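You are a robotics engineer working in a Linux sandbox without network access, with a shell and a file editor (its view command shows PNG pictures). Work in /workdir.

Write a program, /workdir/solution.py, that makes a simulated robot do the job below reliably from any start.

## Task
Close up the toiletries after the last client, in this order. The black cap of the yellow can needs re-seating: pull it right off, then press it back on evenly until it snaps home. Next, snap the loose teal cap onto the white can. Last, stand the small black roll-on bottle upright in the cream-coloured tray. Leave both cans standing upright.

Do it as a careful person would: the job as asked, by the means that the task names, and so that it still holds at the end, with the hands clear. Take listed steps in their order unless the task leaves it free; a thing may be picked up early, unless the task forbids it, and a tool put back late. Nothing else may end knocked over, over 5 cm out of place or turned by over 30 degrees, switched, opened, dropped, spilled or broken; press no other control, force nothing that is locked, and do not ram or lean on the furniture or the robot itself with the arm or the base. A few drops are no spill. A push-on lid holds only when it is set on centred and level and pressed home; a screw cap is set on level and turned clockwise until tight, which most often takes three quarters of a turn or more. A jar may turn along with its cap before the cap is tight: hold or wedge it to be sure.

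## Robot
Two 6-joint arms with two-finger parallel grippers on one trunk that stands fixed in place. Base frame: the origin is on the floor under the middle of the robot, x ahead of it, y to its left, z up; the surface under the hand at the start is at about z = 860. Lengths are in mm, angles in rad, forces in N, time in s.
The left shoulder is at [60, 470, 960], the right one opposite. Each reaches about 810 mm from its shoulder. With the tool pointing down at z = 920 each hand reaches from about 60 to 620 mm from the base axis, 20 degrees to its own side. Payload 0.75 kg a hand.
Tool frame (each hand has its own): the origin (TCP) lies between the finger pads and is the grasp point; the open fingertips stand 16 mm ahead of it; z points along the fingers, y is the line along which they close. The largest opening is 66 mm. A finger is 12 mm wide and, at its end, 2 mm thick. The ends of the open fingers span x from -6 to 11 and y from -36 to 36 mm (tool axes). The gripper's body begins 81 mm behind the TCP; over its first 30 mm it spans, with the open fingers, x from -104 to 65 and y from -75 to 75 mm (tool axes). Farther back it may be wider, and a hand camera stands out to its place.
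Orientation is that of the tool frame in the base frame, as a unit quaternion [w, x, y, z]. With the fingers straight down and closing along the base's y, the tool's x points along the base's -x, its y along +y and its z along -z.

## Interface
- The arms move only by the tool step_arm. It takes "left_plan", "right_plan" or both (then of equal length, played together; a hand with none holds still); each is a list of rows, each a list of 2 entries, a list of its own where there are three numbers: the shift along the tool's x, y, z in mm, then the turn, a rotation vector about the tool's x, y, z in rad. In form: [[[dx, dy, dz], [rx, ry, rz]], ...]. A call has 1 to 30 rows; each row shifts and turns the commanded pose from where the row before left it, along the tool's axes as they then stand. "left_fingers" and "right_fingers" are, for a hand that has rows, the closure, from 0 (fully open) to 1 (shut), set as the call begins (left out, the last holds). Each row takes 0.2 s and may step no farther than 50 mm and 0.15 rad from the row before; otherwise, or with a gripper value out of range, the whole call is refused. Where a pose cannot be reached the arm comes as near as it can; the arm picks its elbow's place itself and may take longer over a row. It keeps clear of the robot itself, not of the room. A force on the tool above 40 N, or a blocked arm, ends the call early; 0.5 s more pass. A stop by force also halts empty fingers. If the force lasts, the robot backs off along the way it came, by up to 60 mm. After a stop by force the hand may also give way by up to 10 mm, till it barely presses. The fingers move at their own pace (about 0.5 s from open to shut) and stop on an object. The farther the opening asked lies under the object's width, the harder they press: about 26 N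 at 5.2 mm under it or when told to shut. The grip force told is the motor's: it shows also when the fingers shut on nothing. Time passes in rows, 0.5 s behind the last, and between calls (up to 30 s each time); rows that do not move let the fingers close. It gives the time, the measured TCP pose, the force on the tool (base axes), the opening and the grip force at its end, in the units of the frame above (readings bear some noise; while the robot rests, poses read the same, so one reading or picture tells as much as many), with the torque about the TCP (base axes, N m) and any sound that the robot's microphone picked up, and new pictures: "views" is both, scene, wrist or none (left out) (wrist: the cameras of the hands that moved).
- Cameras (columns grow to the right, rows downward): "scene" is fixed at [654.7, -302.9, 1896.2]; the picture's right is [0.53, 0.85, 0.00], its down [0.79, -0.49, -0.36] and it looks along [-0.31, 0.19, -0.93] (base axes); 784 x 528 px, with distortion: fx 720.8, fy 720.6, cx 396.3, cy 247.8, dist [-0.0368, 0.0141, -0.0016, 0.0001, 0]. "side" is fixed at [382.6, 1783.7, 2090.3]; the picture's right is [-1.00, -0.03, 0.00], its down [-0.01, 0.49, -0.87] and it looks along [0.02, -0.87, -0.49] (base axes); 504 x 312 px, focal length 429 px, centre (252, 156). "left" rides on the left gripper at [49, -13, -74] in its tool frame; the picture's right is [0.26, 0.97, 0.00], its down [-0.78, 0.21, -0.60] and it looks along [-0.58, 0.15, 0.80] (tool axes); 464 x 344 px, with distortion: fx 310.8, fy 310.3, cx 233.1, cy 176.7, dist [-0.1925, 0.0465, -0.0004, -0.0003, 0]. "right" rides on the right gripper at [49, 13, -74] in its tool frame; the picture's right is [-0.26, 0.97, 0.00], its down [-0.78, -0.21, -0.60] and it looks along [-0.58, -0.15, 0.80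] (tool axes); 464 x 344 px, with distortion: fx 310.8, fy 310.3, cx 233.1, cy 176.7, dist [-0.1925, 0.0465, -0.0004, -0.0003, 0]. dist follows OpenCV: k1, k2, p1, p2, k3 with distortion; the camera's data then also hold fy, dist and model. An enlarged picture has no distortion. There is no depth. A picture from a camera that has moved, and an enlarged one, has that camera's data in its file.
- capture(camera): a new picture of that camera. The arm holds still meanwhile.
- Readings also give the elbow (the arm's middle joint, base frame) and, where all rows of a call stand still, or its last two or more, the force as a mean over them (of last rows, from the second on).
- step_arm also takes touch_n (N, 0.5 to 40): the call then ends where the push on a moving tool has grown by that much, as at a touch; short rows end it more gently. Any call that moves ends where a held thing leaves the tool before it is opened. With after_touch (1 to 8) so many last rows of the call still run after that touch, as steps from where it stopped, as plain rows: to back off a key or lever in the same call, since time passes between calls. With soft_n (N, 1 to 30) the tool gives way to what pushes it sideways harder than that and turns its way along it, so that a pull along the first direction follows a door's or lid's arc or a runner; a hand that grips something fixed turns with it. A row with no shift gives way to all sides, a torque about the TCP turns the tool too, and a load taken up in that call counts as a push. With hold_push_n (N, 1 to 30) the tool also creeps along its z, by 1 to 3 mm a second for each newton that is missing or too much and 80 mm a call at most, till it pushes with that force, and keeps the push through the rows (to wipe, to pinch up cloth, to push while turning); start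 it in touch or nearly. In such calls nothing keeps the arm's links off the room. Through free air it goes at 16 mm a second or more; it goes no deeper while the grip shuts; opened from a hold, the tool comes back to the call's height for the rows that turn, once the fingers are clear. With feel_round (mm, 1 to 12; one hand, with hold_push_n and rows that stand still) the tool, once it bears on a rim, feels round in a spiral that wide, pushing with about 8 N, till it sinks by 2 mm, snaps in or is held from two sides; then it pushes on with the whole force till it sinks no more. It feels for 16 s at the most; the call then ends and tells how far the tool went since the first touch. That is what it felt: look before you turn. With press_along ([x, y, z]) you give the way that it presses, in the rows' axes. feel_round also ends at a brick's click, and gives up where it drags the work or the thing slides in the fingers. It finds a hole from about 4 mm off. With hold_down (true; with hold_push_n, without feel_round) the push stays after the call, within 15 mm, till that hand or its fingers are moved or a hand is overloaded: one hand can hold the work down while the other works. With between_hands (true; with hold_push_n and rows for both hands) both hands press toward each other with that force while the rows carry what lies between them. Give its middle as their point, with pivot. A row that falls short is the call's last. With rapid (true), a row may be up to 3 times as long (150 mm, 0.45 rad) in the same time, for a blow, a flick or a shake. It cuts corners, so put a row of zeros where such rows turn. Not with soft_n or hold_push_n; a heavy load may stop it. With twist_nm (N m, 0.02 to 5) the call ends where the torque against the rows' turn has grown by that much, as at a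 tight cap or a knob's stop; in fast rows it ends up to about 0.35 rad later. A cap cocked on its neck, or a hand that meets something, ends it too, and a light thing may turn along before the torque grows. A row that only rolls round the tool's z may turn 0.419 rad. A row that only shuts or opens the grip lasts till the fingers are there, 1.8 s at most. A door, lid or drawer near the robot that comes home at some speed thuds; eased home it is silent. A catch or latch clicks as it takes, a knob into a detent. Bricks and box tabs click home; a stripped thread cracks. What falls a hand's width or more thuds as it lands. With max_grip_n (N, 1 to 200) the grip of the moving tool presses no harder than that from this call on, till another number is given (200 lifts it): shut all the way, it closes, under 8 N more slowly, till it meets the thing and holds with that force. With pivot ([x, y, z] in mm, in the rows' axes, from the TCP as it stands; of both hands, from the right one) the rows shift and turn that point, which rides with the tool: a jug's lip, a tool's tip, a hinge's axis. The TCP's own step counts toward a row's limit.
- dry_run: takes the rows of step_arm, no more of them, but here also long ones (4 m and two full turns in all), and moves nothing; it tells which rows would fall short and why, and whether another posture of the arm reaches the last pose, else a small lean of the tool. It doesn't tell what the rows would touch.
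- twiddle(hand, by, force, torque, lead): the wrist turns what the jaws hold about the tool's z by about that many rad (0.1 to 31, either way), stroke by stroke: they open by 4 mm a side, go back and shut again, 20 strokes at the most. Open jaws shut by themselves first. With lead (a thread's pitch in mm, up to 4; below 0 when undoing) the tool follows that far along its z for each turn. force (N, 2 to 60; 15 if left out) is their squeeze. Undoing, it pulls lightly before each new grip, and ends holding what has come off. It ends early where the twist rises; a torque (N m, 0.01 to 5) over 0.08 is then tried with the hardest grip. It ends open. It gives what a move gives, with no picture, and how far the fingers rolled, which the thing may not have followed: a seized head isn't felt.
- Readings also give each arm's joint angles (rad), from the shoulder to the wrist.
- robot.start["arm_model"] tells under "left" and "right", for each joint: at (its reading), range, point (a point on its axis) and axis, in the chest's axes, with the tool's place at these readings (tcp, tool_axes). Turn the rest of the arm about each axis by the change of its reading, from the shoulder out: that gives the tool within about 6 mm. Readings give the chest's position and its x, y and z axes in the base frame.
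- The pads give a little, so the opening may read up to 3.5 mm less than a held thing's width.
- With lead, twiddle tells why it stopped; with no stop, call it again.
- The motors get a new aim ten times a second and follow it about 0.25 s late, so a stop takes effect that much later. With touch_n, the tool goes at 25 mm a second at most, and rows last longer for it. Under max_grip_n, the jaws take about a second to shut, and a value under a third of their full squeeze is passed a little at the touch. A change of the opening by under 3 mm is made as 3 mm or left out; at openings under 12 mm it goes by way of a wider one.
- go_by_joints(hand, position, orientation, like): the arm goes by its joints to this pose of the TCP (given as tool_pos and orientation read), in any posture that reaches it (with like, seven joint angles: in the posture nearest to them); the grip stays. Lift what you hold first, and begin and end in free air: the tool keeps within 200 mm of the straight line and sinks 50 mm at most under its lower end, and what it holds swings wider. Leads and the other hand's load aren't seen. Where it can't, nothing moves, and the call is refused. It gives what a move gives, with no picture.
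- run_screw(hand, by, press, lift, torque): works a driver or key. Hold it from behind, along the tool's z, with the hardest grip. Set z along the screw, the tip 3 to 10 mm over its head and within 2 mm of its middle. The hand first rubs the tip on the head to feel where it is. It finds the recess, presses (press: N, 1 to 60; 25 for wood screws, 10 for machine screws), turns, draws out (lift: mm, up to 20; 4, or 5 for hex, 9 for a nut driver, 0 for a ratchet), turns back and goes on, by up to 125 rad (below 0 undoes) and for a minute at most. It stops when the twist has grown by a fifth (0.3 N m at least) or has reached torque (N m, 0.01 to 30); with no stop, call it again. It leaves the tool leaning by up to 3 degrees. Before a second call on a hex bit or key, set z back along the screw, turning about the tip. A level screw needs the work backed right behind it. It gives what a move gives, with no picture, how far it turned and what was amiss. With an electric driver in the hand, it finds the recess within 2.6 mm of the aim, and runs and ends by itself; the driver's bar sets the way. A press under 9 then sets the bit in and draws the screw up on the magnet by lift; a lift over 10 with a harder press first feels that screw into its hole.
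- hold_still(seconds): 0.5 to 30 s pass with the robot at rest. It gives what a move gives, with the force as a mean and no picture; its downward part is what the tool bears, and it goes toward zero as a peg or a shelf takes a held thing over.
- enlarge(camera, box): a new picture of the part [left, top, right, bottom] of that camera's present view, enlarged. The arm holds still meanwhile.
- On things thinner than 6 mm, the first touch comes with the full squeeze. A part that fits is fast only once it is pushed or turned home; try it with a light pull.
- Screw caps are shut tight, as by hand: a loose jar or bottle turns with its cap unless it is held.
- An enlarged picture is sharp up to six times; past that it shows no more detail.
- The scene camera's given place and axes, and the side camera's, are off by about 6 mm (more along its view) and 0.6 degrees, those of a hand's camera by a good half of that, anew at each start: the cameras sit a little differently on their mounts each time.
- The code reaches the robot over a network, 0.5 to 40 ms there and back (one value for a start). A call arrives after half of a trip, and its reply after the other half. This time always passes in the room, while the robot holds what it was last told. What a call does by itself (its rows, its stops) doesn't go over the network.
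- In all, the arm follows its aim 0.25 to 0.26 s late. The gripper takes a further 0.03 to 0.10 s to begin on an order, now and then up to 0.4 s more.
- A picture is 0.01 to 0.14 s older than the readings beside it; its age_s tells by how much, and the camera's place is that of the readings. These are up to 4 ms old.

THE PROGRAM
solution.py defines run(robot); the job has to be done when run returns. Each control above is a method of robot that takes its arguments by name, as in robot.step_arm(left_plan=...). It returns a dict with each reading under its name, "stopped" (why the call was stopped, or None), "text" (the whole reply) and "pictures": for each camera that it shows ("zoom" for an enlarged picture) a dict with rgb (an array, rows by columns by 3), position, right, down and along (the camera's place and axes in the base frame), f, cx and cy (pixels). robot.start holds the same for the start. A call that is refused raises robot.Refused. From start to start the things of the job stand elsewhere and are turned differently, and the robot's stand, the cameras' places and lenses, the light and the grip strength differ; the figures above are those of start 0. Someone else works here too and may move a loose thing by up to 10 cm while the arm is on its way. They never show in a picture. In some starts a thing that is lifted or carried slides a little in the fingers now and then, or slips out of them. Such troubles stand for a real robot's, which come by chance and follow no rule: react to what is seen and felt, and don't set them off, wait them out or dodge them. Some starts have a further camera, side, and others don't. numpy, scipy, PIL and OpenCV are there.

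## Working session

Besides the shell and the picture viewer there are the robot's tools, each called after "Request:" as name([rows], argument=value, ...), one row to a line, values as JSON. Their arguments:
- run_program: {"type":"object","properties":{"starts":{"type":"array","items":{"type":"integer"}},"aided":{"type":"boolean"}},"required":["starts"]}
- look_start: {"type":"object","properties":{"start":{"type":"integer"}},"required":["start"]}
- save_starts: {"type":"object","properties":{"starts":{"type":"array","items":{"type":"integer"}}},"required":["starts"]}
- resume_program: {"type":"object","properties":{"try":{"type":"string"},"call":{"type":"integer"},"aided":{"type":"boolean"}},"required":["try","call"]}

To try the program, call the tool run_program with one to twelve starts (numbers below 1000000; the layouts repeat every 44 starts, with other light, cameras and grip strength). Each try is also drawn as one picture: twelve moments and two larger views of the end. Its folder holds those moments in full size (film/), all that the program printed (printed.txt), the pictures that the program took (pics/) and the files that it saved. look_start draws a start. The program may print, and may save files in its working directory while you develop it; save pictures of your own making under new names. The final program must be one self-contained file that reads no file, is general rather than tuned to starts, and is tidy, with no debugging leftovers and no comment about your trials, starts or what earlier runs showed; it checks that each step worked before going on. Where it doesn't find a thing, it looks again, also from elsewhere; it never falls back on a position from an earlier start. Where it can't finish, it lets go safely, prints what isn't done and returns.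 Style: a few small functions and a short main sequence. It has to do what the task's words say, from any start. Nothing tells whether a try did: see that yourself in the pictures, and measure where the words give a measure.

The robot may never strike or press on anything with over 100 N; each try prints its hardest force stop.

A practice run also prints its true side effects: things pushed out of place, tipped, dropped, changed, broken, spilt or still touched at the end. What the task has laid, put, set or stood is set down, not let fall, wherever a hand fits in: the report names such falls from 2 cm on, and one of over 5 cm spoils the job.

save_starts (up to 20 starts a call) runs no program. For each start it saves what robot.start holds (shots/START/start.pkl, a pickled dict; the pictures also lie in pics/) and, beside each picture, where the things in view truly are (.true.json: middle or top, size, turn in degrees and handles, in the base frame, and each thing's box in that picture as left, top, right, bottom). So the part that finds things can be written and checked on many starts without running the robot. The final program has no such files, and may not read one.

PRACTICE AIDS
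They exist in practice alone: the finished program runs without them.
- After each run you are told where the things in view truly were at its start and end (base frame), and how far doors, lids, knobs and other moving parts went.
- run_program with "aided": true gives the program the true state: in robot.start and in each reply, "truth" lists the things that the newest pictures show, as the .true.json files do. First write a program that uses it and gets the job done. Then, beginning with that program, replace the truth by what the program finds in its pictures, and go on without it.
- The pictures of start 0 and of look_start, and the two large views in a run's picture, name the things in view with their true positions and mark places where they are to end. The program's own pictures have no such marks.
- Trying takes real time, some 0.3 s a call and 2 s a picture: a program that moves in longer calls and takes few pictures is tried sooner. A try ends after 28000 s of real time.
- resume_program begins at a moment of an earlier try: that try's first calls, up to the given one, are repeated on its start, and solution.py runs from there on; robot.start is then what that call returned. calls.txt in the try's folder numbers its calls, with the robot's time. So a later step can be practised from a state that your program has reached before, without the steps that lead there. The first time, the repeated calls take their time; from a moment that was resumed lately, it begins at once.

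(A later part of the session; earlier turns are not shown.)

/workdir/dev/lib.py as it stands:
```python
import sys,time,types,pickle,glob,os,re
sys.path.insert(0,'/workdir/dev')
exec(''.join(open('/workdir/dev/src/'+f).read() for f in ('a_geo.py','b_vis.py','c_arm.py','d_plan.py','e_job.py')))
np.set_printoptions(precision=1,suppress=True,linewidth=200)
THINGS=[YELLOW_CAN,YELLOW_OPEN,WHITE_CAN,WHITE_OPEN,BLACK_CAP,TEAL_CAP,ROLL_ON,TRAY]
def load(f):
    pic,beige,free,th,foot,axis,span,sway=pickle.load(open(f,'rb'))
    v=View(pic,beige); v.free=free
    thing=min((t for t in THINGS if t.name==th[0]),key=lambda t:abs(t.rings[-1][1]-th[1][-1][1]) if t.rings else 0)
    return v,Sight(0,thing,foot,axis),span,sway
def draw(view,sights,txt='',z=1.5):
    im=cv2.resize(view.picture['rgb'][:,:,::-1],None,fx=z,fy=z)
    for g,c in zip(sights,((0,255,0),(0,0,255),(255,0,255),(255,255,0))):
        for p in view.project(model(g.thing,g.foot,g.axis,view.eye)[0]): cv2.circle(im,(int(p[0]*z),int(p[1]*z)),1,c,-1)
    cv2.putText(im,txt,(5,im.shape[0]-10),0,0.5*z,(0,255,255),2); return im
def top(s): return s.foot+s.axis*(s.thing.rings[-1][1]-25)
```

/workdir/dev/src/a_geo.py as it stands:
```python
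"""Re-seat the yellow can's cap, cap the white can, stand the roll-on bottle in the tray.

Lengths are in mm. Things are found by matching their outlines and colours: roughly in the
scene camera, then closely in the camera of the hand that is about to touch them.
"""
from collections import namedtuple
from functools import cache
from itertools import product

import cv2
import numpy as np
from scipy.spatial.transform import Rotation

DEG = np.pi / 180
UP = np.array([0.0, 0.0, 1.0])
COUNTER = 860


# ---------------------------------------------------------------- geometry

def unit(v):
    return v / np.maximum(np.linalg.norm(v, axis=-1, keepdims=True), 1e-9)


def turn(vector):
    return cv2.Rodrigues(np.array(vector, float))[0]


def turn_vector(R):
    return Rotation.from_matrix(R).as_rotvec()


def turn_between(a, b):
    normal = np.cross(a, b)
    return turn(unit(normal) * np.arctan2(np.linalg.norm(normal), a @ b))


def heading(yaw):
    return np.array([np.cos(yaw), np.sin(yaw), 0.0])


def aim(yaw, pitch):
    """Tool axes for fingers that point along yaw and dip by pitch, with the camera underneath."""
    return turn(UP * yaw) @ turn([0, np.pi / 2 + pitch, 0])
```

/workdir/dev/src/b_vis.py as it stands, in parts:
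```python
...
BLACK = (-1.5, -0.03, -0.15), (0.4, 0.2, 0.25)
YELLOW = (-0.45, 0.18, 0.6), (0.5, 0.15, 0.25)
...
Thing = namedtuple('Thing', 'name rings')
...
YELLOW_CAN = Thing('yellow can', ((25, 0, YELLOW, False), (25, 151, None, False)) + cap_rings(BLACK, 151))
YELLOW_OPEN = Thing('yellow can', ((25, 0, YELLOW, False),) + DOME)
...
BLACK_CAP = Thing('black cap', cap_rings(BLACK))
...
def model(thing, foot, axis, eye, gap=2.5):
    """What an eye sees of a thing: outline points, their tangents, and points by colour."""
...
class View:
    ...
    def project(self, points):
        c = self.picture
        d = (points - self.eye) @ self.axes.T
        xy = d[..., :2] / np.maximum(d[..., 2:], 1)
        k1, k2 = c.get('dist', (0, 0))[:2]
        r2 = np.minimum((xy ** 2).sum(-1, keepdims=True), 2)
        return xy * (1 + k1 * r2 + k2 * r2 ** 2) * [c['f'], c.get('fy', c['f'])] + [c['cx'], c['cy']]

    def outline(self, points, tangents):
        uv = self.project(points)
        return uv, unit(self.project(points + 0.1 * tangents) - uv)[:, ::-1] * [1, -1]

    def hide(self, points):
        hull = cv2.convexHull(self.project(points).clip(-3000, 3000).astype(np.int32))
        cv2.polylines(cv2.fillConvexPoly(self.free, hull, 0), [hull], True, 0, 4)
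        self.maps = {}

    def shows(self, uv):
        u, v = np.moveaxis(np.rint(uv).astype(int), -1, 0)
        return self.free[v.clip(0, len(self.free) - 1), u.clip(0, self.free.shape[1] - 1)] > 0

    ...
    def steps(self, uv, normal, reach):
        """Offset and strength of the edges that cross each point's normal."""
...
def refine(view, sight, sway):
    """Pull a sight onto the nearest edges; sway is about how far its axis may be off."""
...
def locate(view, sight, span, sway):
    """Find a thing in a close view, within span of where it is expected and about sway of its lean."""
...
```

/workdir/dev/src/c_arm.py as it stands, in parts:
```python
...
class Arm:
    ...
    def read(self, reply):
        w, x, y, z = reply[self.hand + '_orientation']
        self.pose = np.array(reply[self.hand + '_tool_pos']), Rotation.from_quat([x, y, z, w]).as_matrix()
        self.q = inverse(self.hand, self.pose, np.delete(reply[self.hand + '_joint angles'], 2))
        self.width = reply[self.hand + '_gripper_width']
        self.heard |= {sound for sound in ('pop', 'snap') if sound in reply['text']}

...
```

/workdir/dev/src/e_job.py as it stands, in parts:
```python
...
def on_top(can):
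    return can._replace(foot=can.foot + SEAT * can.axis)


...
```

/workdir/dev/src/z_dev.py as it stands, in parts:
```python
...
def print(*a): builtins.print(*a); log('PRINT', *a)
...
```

View /tmp/z.png

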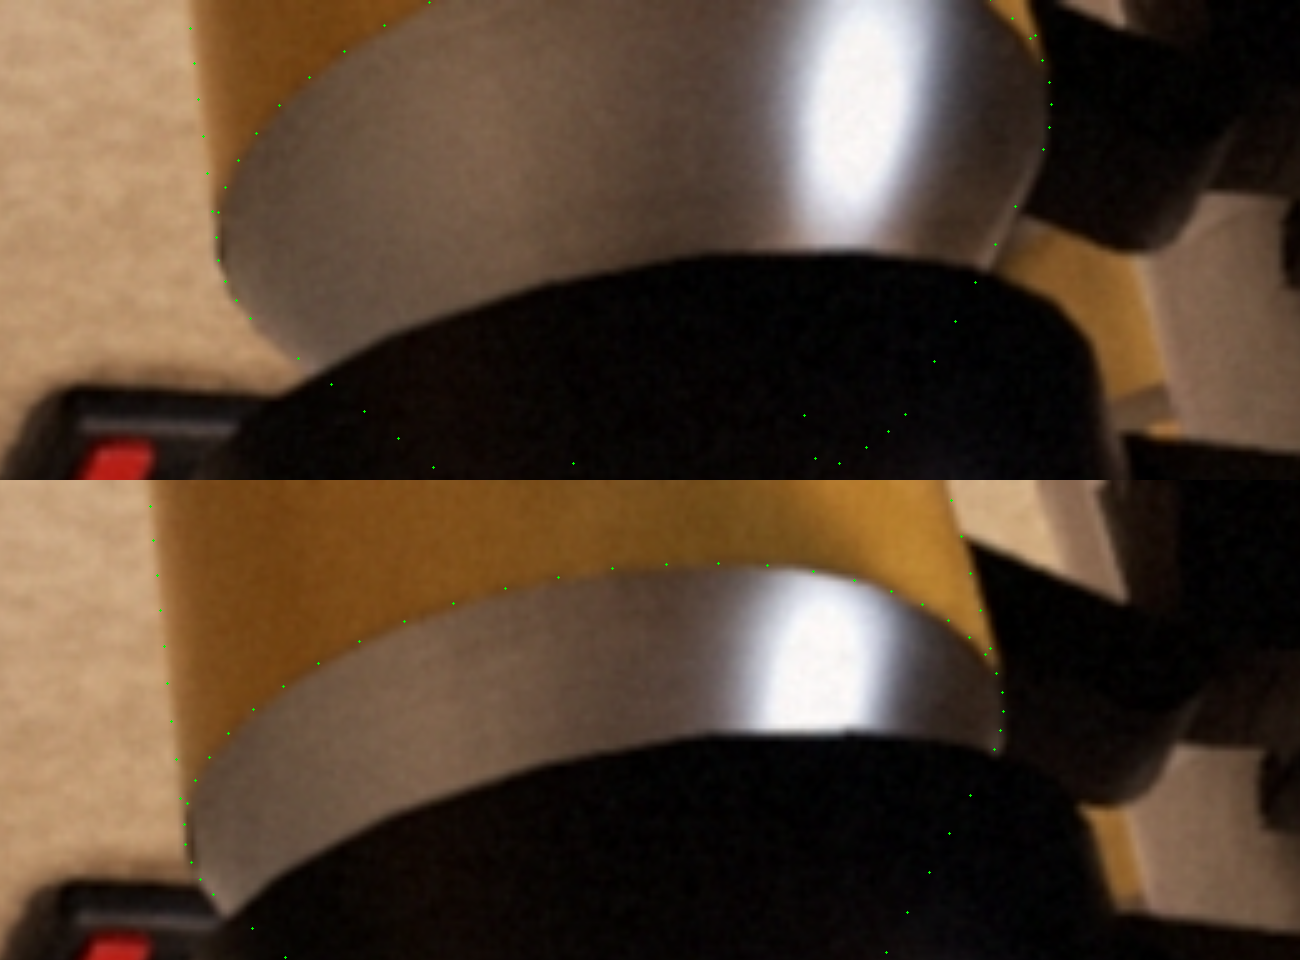

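View /tmp/m.png

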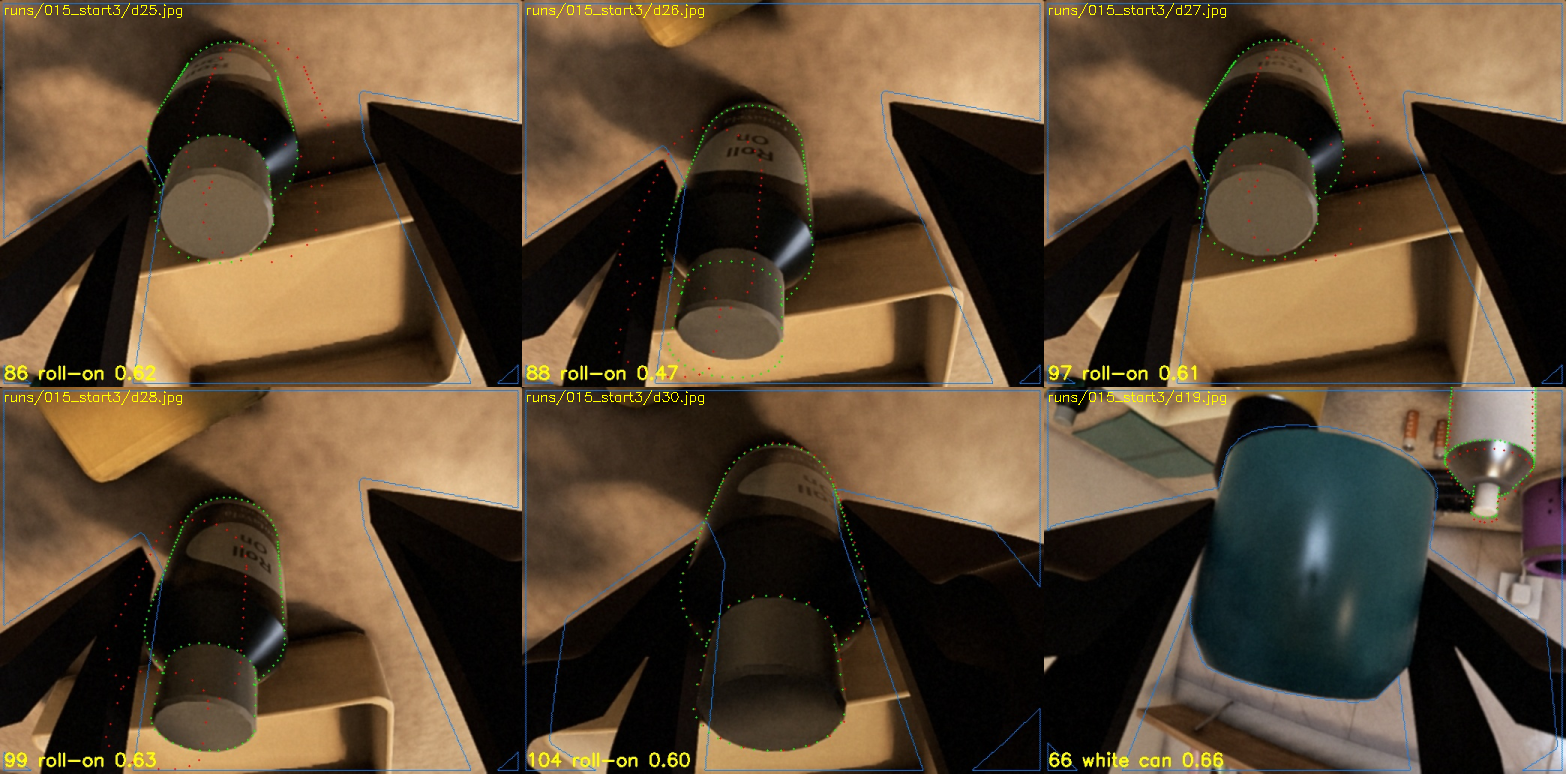

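```bash
cd /workdir; cat > /tmp/a.py <<'E'
exec(open('/workdir/dev/lib.py').read())
# residual of the outline (mm, outward positive) as a function of the height on the thing
import collections
R=collections.defaultdict(list)
for run in sorted(glob.glob('runs/01[145]_start*')):
    log=open(run+'/out.txt').read()
    for m in re.finditer(r'SEE d(\d+) (.*?) s=([\d.]+)',log):
        if float(m[3])<0.53 or int(m[1])>34 or (run.endswith('015_start19') and int(m[1])>12) or run.endswith('014_start8'): continue
        v,s,span,sway=load(f'{run}/v{m[1]}.pkl'); r=locate(v,s,span,sway)
        if r.score<0.53: continue
        pts,tan,_=model(r.thing,r.foot,r.axis,v.eye); uv,n=v.outline(pts,tan); ok=v.shows(uv)
        pts,tan,uv,n=pts[ok],tan[ok],uv[ok],n[ok]
        off,st=v.steps(uv,n,5); w=st*np.exp(-0.5*(off/3)**2); k=w.argmax(1); o=off[np.arange(len(uv)),k]; w=w.max(1)
        h=(pts-r.foot)@r.axis; rad=unit(pts-r.foot-h[:,None]*r.axis); isring=abs(tan@r.axis)<0.1
        d=np.where(isring[:,None],r.axis,rad); J=((v.project(pts+0.1*d)-uv)*n).sum(1)*10
        for hh,ir,oo,jj,ww in zip(h,isring,o,J,w):
            if ww>0.4 and abs(jj)>1.5: R[(r.thing.name,r.thing.rings[-1][1],'ring' if ir else 'side',round(hh,1) if ir else int(hh/8)*8)].append(oo/jj)
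for k in sorted(R):
    if len(R[k])>15: print(k,len(R[k]),f'{np.median(R[k]):.2f} {np.percentile(R[k],[25,75]).round(2).tolist()}')
E
python3 /tmp/a.py
```

```text
('black cap', 49, 'ring', np.float64(-0.0)) 450 0.02 [-0.1, 0.12]
('black cap', 49, 'ring', np.float64(49.0)) 372 -0.02 [-0.07, 0.05]
('black cap', 49, 'side', 0) 71 0.28 [0.1, 0.4]
('black cap', 49, 'side', 8) 30 0.35 [0.22, 0.43]
('black cap', 49, 'side', 24) 16 0.11 [0.07, 0.2]
('black cap', 49, 'side', 32) 50 0.17 [0.07, 0.23]
('black cap', 49, 'side', 40) 78 0.34 [0.13, 0.61]
('roll-on', 88, 'ring', np.float64(72.0)) 104 0.02 [-0.12, 0.2]
('roll-on', 88, 'ring', np.float64(88.0)) 154 -0.06 [-0.26, 0.09]
('roll-on', 88, 'side', 0) 44 0.01 [-0.23, 0.25]
('roll-on', 88, 'side', 8) 58 -0.03 [-0.18, 0.07]
('roll-on', 88, 'side', 16) 56 -0.02 [-0.21, 0.11]
('roll-on', 88, 'side', 24) 54 -0.02 [-0.08, 0.12]
('roll-on', 88, 'side', 32) 48 0.09 [-0.05, 0.2]
('roll-on', 88, 'side', 40) 39 0.15 [-0.09, 0.26]
('roll-on', 88, 'side', 48) 36 0.23 [0.0, 0.39]
('roll-on', 88, 'side', 56) 26 0.43 [-0.1, 0.65]
('roll-on', 88, 'side', 64) 38 -0.01 [-0.48, 0.16]
('roll-on', 88, 'side', 72) 38 0.04 [-0.03, 0.11]
('roll-on', 88, 'side', 80) 36 0.03 [-0.0, 0.12]
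('teal cap', 49, 'ring', np.float64(-0.0)) 1161 0.02 [-0.06, 0.11]
('teal cap', 49, 'ring', np.float64(49.0)) 1063 -0.03 [-0.09, 0.05]
('teal cap', 49, 'side', 0) 216 0.03 [-0.12, 0.17]
('teal cap', 49, 'side', 8) 250 0.09 [-0.01, 0.22]
('teal cap', 49, 'side', 16) 135 0.14 [0.03, 0.32]
('teal cap', 49, 'side', 24) 137 0.13 [0.07, 0.25]
('teal cap', 49, 'side', 32) 162 0.14 [0.04, 0.23]
('teal cap', 49, 'side', 40) 179 0.26 [0.05, 0.51]
('white can', 180, 'ring', np.float64(149.6)) 43 -0.01 [-0.09, 0.11]
('white can', 180, 'side', 128) 18 0.14 [0.05, 0.37]
('white can', 180, 'side', 136) 27 0.11 [0.02, 0.24]
('white can', 180, 'side', 144) 20 -0.15 [-0.53, 0.1]
('yellow can', 180, 'ring', np.float64(149.6)) 160 0.01 [-0.07, 0.17]
('yellow can', 180, 'side', 128) 20 -0.03 [-0.11, 0.15]
('yellow can', 180, 'side', 136) 44 -0.12 [-0.16, 0.03]
('yellow can', 180, 'side', 144) 47 -0.07 [-0.14, 0.07]
('yellow can', 200, 'ring', np.float64(151.0)) 1616 0.02 [-0.27, 0.25]
('yellow can', 200, 'ring', np.float64(200.0)) 586 -0.03 [-0.11, 0.07]
('yellow can', 200, 'side', 48) 42 0.09 [-0.02, 0.17]
('yellow can', 200, 'side', 56) 123 -0.05 [-0.19, 0.08]
('yellow can', 200, 'side', 64) 166 -0.02 [-0.11, 0.06]
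('yellow can', 200, 'side', 72) 192 -0.02 [-0.12, 0.07]
('yellow can', 200, 'side', 80) 193 0.01 [-0.08, 0.09]
('yellow can', 200, 'side', 88) 212 0.02 [-0.07, 0.11]
('yellow can', 200, 'side', 96) 228 -0.01 [-0.12, 0.07]
('yellow can', 200, 'side', 104) 238 -0.02 [-0.13, 0.11]
('yellow can', 200, 'side', 112) 298 0.02 [-0.1, 0.18]
('yellow can', 200, 'side', 120) 435 0.04 [-0.06, 0.22]
('yellow can', 200, 'side', 128) 379 0.12 [-0.02, 0.33]
('yellow can', 200, 'side', 136) 393 0.14 [-0.03, 0.4]
('yellow can', 200, 'side', 144) 241 0.12 [-0.06, 0.45]
('yellow can', 200, 'side', 152) 375 -0.10 [-0.31, 0.06]
('yellow can', 200, 'side', 160) 343 -0.05 [-0.24, 0.1]
('yellow can', 200, 'side', 168) 334 -0.03 [-0.23, 0.08]
('yellow can', 200, 'side', 176) 295 -0.00 [-0.19, 0.13]
('yellow can', 200, 'side', 184) 193 0.01 [-0.16, 0.19]
('yellow can', 200, 'side', 192) 140 0.30 [0.12, 0.42]
```

```bash
cd /workdir; cat > /tmp/a.py <<'E'
exec(open('/workdir/dev/lib.py').read())
ims=[]
for run,ks in (('011_start2',(6,7)),('015_start3',(6,7)),('015_start8',(6,7)),('015_start19',(6,7)),('014_start19',(6,7))):
  for k in ks:
    v,s,span,sway=load(f'runs/{run}/v{k:02d}.pkl'); r=locate(v,s,span,sway)
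    cap=locate(v,on_top(r)._replace(thing=BLACK_CAP),4,0.002)
    if k==7: ims.append(draw(v,[r],'',4)[100:520,400:1500])
    v.hide(model(*cap[1:],v.eye)[0])
    can=locate(v,r._replace(thing=YELLOW_OPEN),4,0.002)
    f=unit((r.foot-v.eye)*[1,1,0]); B=np.array([f,np.cross(UP,f),UP])
    print(run,k,f'{r.score:.2f} {cap.score:.2f} {can.score:.2f}','cap',B@(cap.foot-on_top(r).foot),'can',B@(on_top(can).foot-on_top(r).foot))
cv2.imwrite('/tmp/z.png',np.vstack(ims[:4]))
E
python3 /tmp/a.py
```

```text
011_start2 6 0.63 0.44 0.00 cap [-6.3  1.  -0.9] can [-3.1 -0.7  6. ]
011_start2 7 0.63 0.43 0.00 cap [-3.9  0.6 -0.8] can [-3.1 -0.4  5.8]
015_start3 6 0.62 0.69 0.61 cap [-1.1  0.2 -0.2] can [-1.7  0.3  5.6]
015_start3 7 0.56 0.49 0.00 cap [-4.8  1.4 -1. ] can [-3.4  0.1  5.2]
015_start8 6 0.48 0.41 0.46 cap [-1.9  0.3 -0.1] can [-0.4 -0.4 -4.9]
015_start8 7 0.47 0.44 0.41 cap [-1.6 -0.1 -0.1] can [-5.2 -2.2 -1.2]
015_start19 6 0.58 0.62 0.61 cap [-1.3  0.2 -0.2] can [-2.4  0.5  5.8]
015_start19 7 0.53 0.48 0.56 cap [-3.   0.6 -0.6] can [-2.2  0.6  5.1]
014_start19 6 0.59 0.62 0.61 cap [-1.2  0.1 -0.2] can [-1.8  0.4  6.2]
014_start19 7 0.55 0.62 0.41 cap [-1.8  0.3 -0.3] can [-2.9  0.9 -2. ]
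```

View /tmp/z.png

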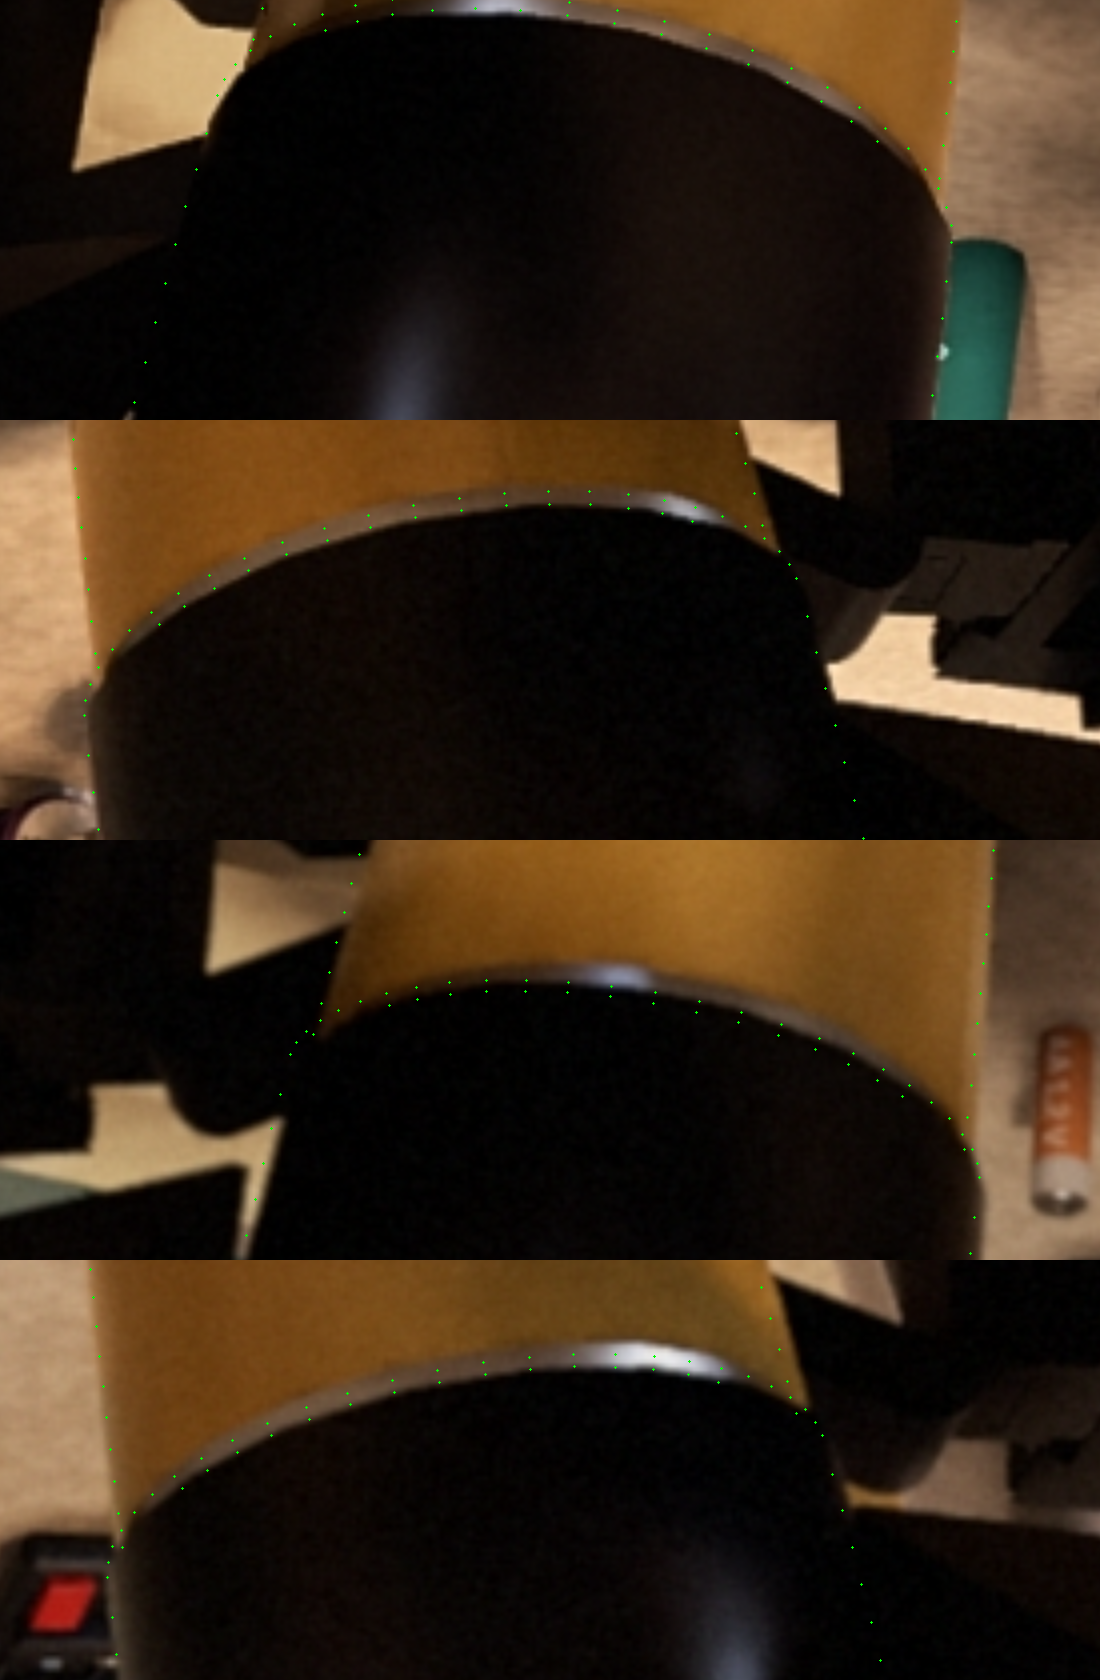

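```bash
cd /workdir; cat > dev/cal.py <<'E'
exec(open('/workdir/dev/lib.py').read())
from scipy.spatial import cKDTree
def shape(kind,P):
    r,seat,zc,h,rt,ring,r1=P
    cap=lambda z:((r,z,BLACK,True),(r1,z+zc,BLACK,False),(rt,z+h,BLACK,False))
    return Thing('x',cap(0)) if kind=='cap' else Thing('x',((25,0,YELLOW,False),(25,ring,None,True),(24.9,ring+0.2,None,False),(24,seat-0.1,None,False))+cap(seat))
P=np.array([26.2,151.5,40,48.5,21.2,149.6,26.2]); free=[0,1,2,3,4,6]
V=[]
for run in sorted(glob.glob('runs/01[145]_start*')):
    log=open(run+'/out.txt').read()
    for m in re.finditer(r'SEE d(\d+) (.*?) s=([\d.]+)',log):
        if float(m[3])<0.5 or int(m[1])>22 or (run.endswith('015_start19') and int(m[1])>12) or run.endswith('014_start8'): continue
        v,s,span,sway=load(f'{run}/v{m[1]}.pkl')
        if s.thing not in (YELLOW_CAN,BLACK_CAP) or (s.thing is YELLOW_CAN and v.eye[2]<1000): continue
        r=locate(v,s,span,sway); V.append([run[5:]+':'+m[1],v,'cap' if s.thing is BLACK_CAP else 'can',r])
print(len(V))
def resid(v,th,foot,axis,px):
    pts,tan,_=model(th,foot,axis,v.eye,0.7); uv,n=v.outline(pts,tan); k=cKDTree(uv).query(px[0])[1]
    return ((px[0]-uv[k])*n[k]).sum(1)*np.sign((n[k]*px[1]).sum(1))
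for it in range(5):
    H=np.zeros((len(free),)*2); g=np.zeros(len(free)); sc=[]
    for e in V:
        name,v,kind,r=e; th=shape(kind,P); r=e[3]=refine(v,r._replace(thing=th),0.01); sc.append(r.score)
        pts,tan,_=model(th,r.foot,r.axis,v.eye); uv,n=v.outline(pts,tan); ok=v.shows(uv); uv,n=uv[ok],n[ok]
        off,st=v.steps(uv,n,4); w=st**2*np.exp(-0.5*(off/2)**2); k=w.argmax(1); o=off[np.arange(len(uv)),k]; w=w.max(1)
        px=(uv+o[:,None]*n,n); r0=resid(v,th,r.foot,r.axis,px); cols=[]
        for d in np.eye(3): cols.append((resid(v,th,r.foot+0.1*d,r.axis,px)-r0)/0.1)
        for d in np.eye(3)[:2]: cols.append((resid(v,th,r.foot,unit(r.axis+0.0005*d),px)-r0)/0.0005)
        for i in free: cols.append((resid(v,shape(kind,P+0.1*np.eye(7)[i]),r.foot,r.axis,px)-r0)/0.1)
        J=np.stack(cols,1); w=w*(abs(J[:,[0,1,2,5,6,7,8,9,10]]).max(1)<8); A=(J.T*w)@J; b=-J.T@(w*r0); S=A[5:,:5]@np.linalg.inv(A[:5,:5])
        H+=A[5:,5:]-S@A[:5,5:]; g+=b[5:]-S@b[:5]
    P[free]+=np.linalg.solve(H,g); print(P.round(2).tolist(),np.mean(sc).round(3),np.min(sc).round(2),np.sqrt(np.diag(np.linalg.inv(H))).round(3).tolist())
E
python3 dev/cal.py
```

```text
50
[26.14, 151.88, 40.08, 48.01, 21.1, 149.6, 26.2] 0.693 0.56 [0.022, 0.026, 0.131, 0.036, 0.08, 0.031]
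[26.1, 151.89, 40.0, 47.79, 21.0, 149.6, 26.13] 0.734 0.57 [0.021, 0.026, 0.113, 0.037, 0.081, 0.032]
[26.04, 151.86, 39.85, 47.65, 20.96, 149.6, 26.07] 0.738 0.57 [0.023, 0.026, 0.11, 0.037, 0.08, 0.032]
[26.01, 151.84, 39.76, 47.57, 20.92, 149.6, 26.02] 0.737 0.58 [0.022, 0.026, 0.11, 0.034, 0.08, 0.031]
[25.97, 151.81, 39.68, 47.5, 20.87, 149.6, 25.98] 0.738 0.59 [0.023, 0.027, 0.11, 0.036, 0.079, 0.032]
```

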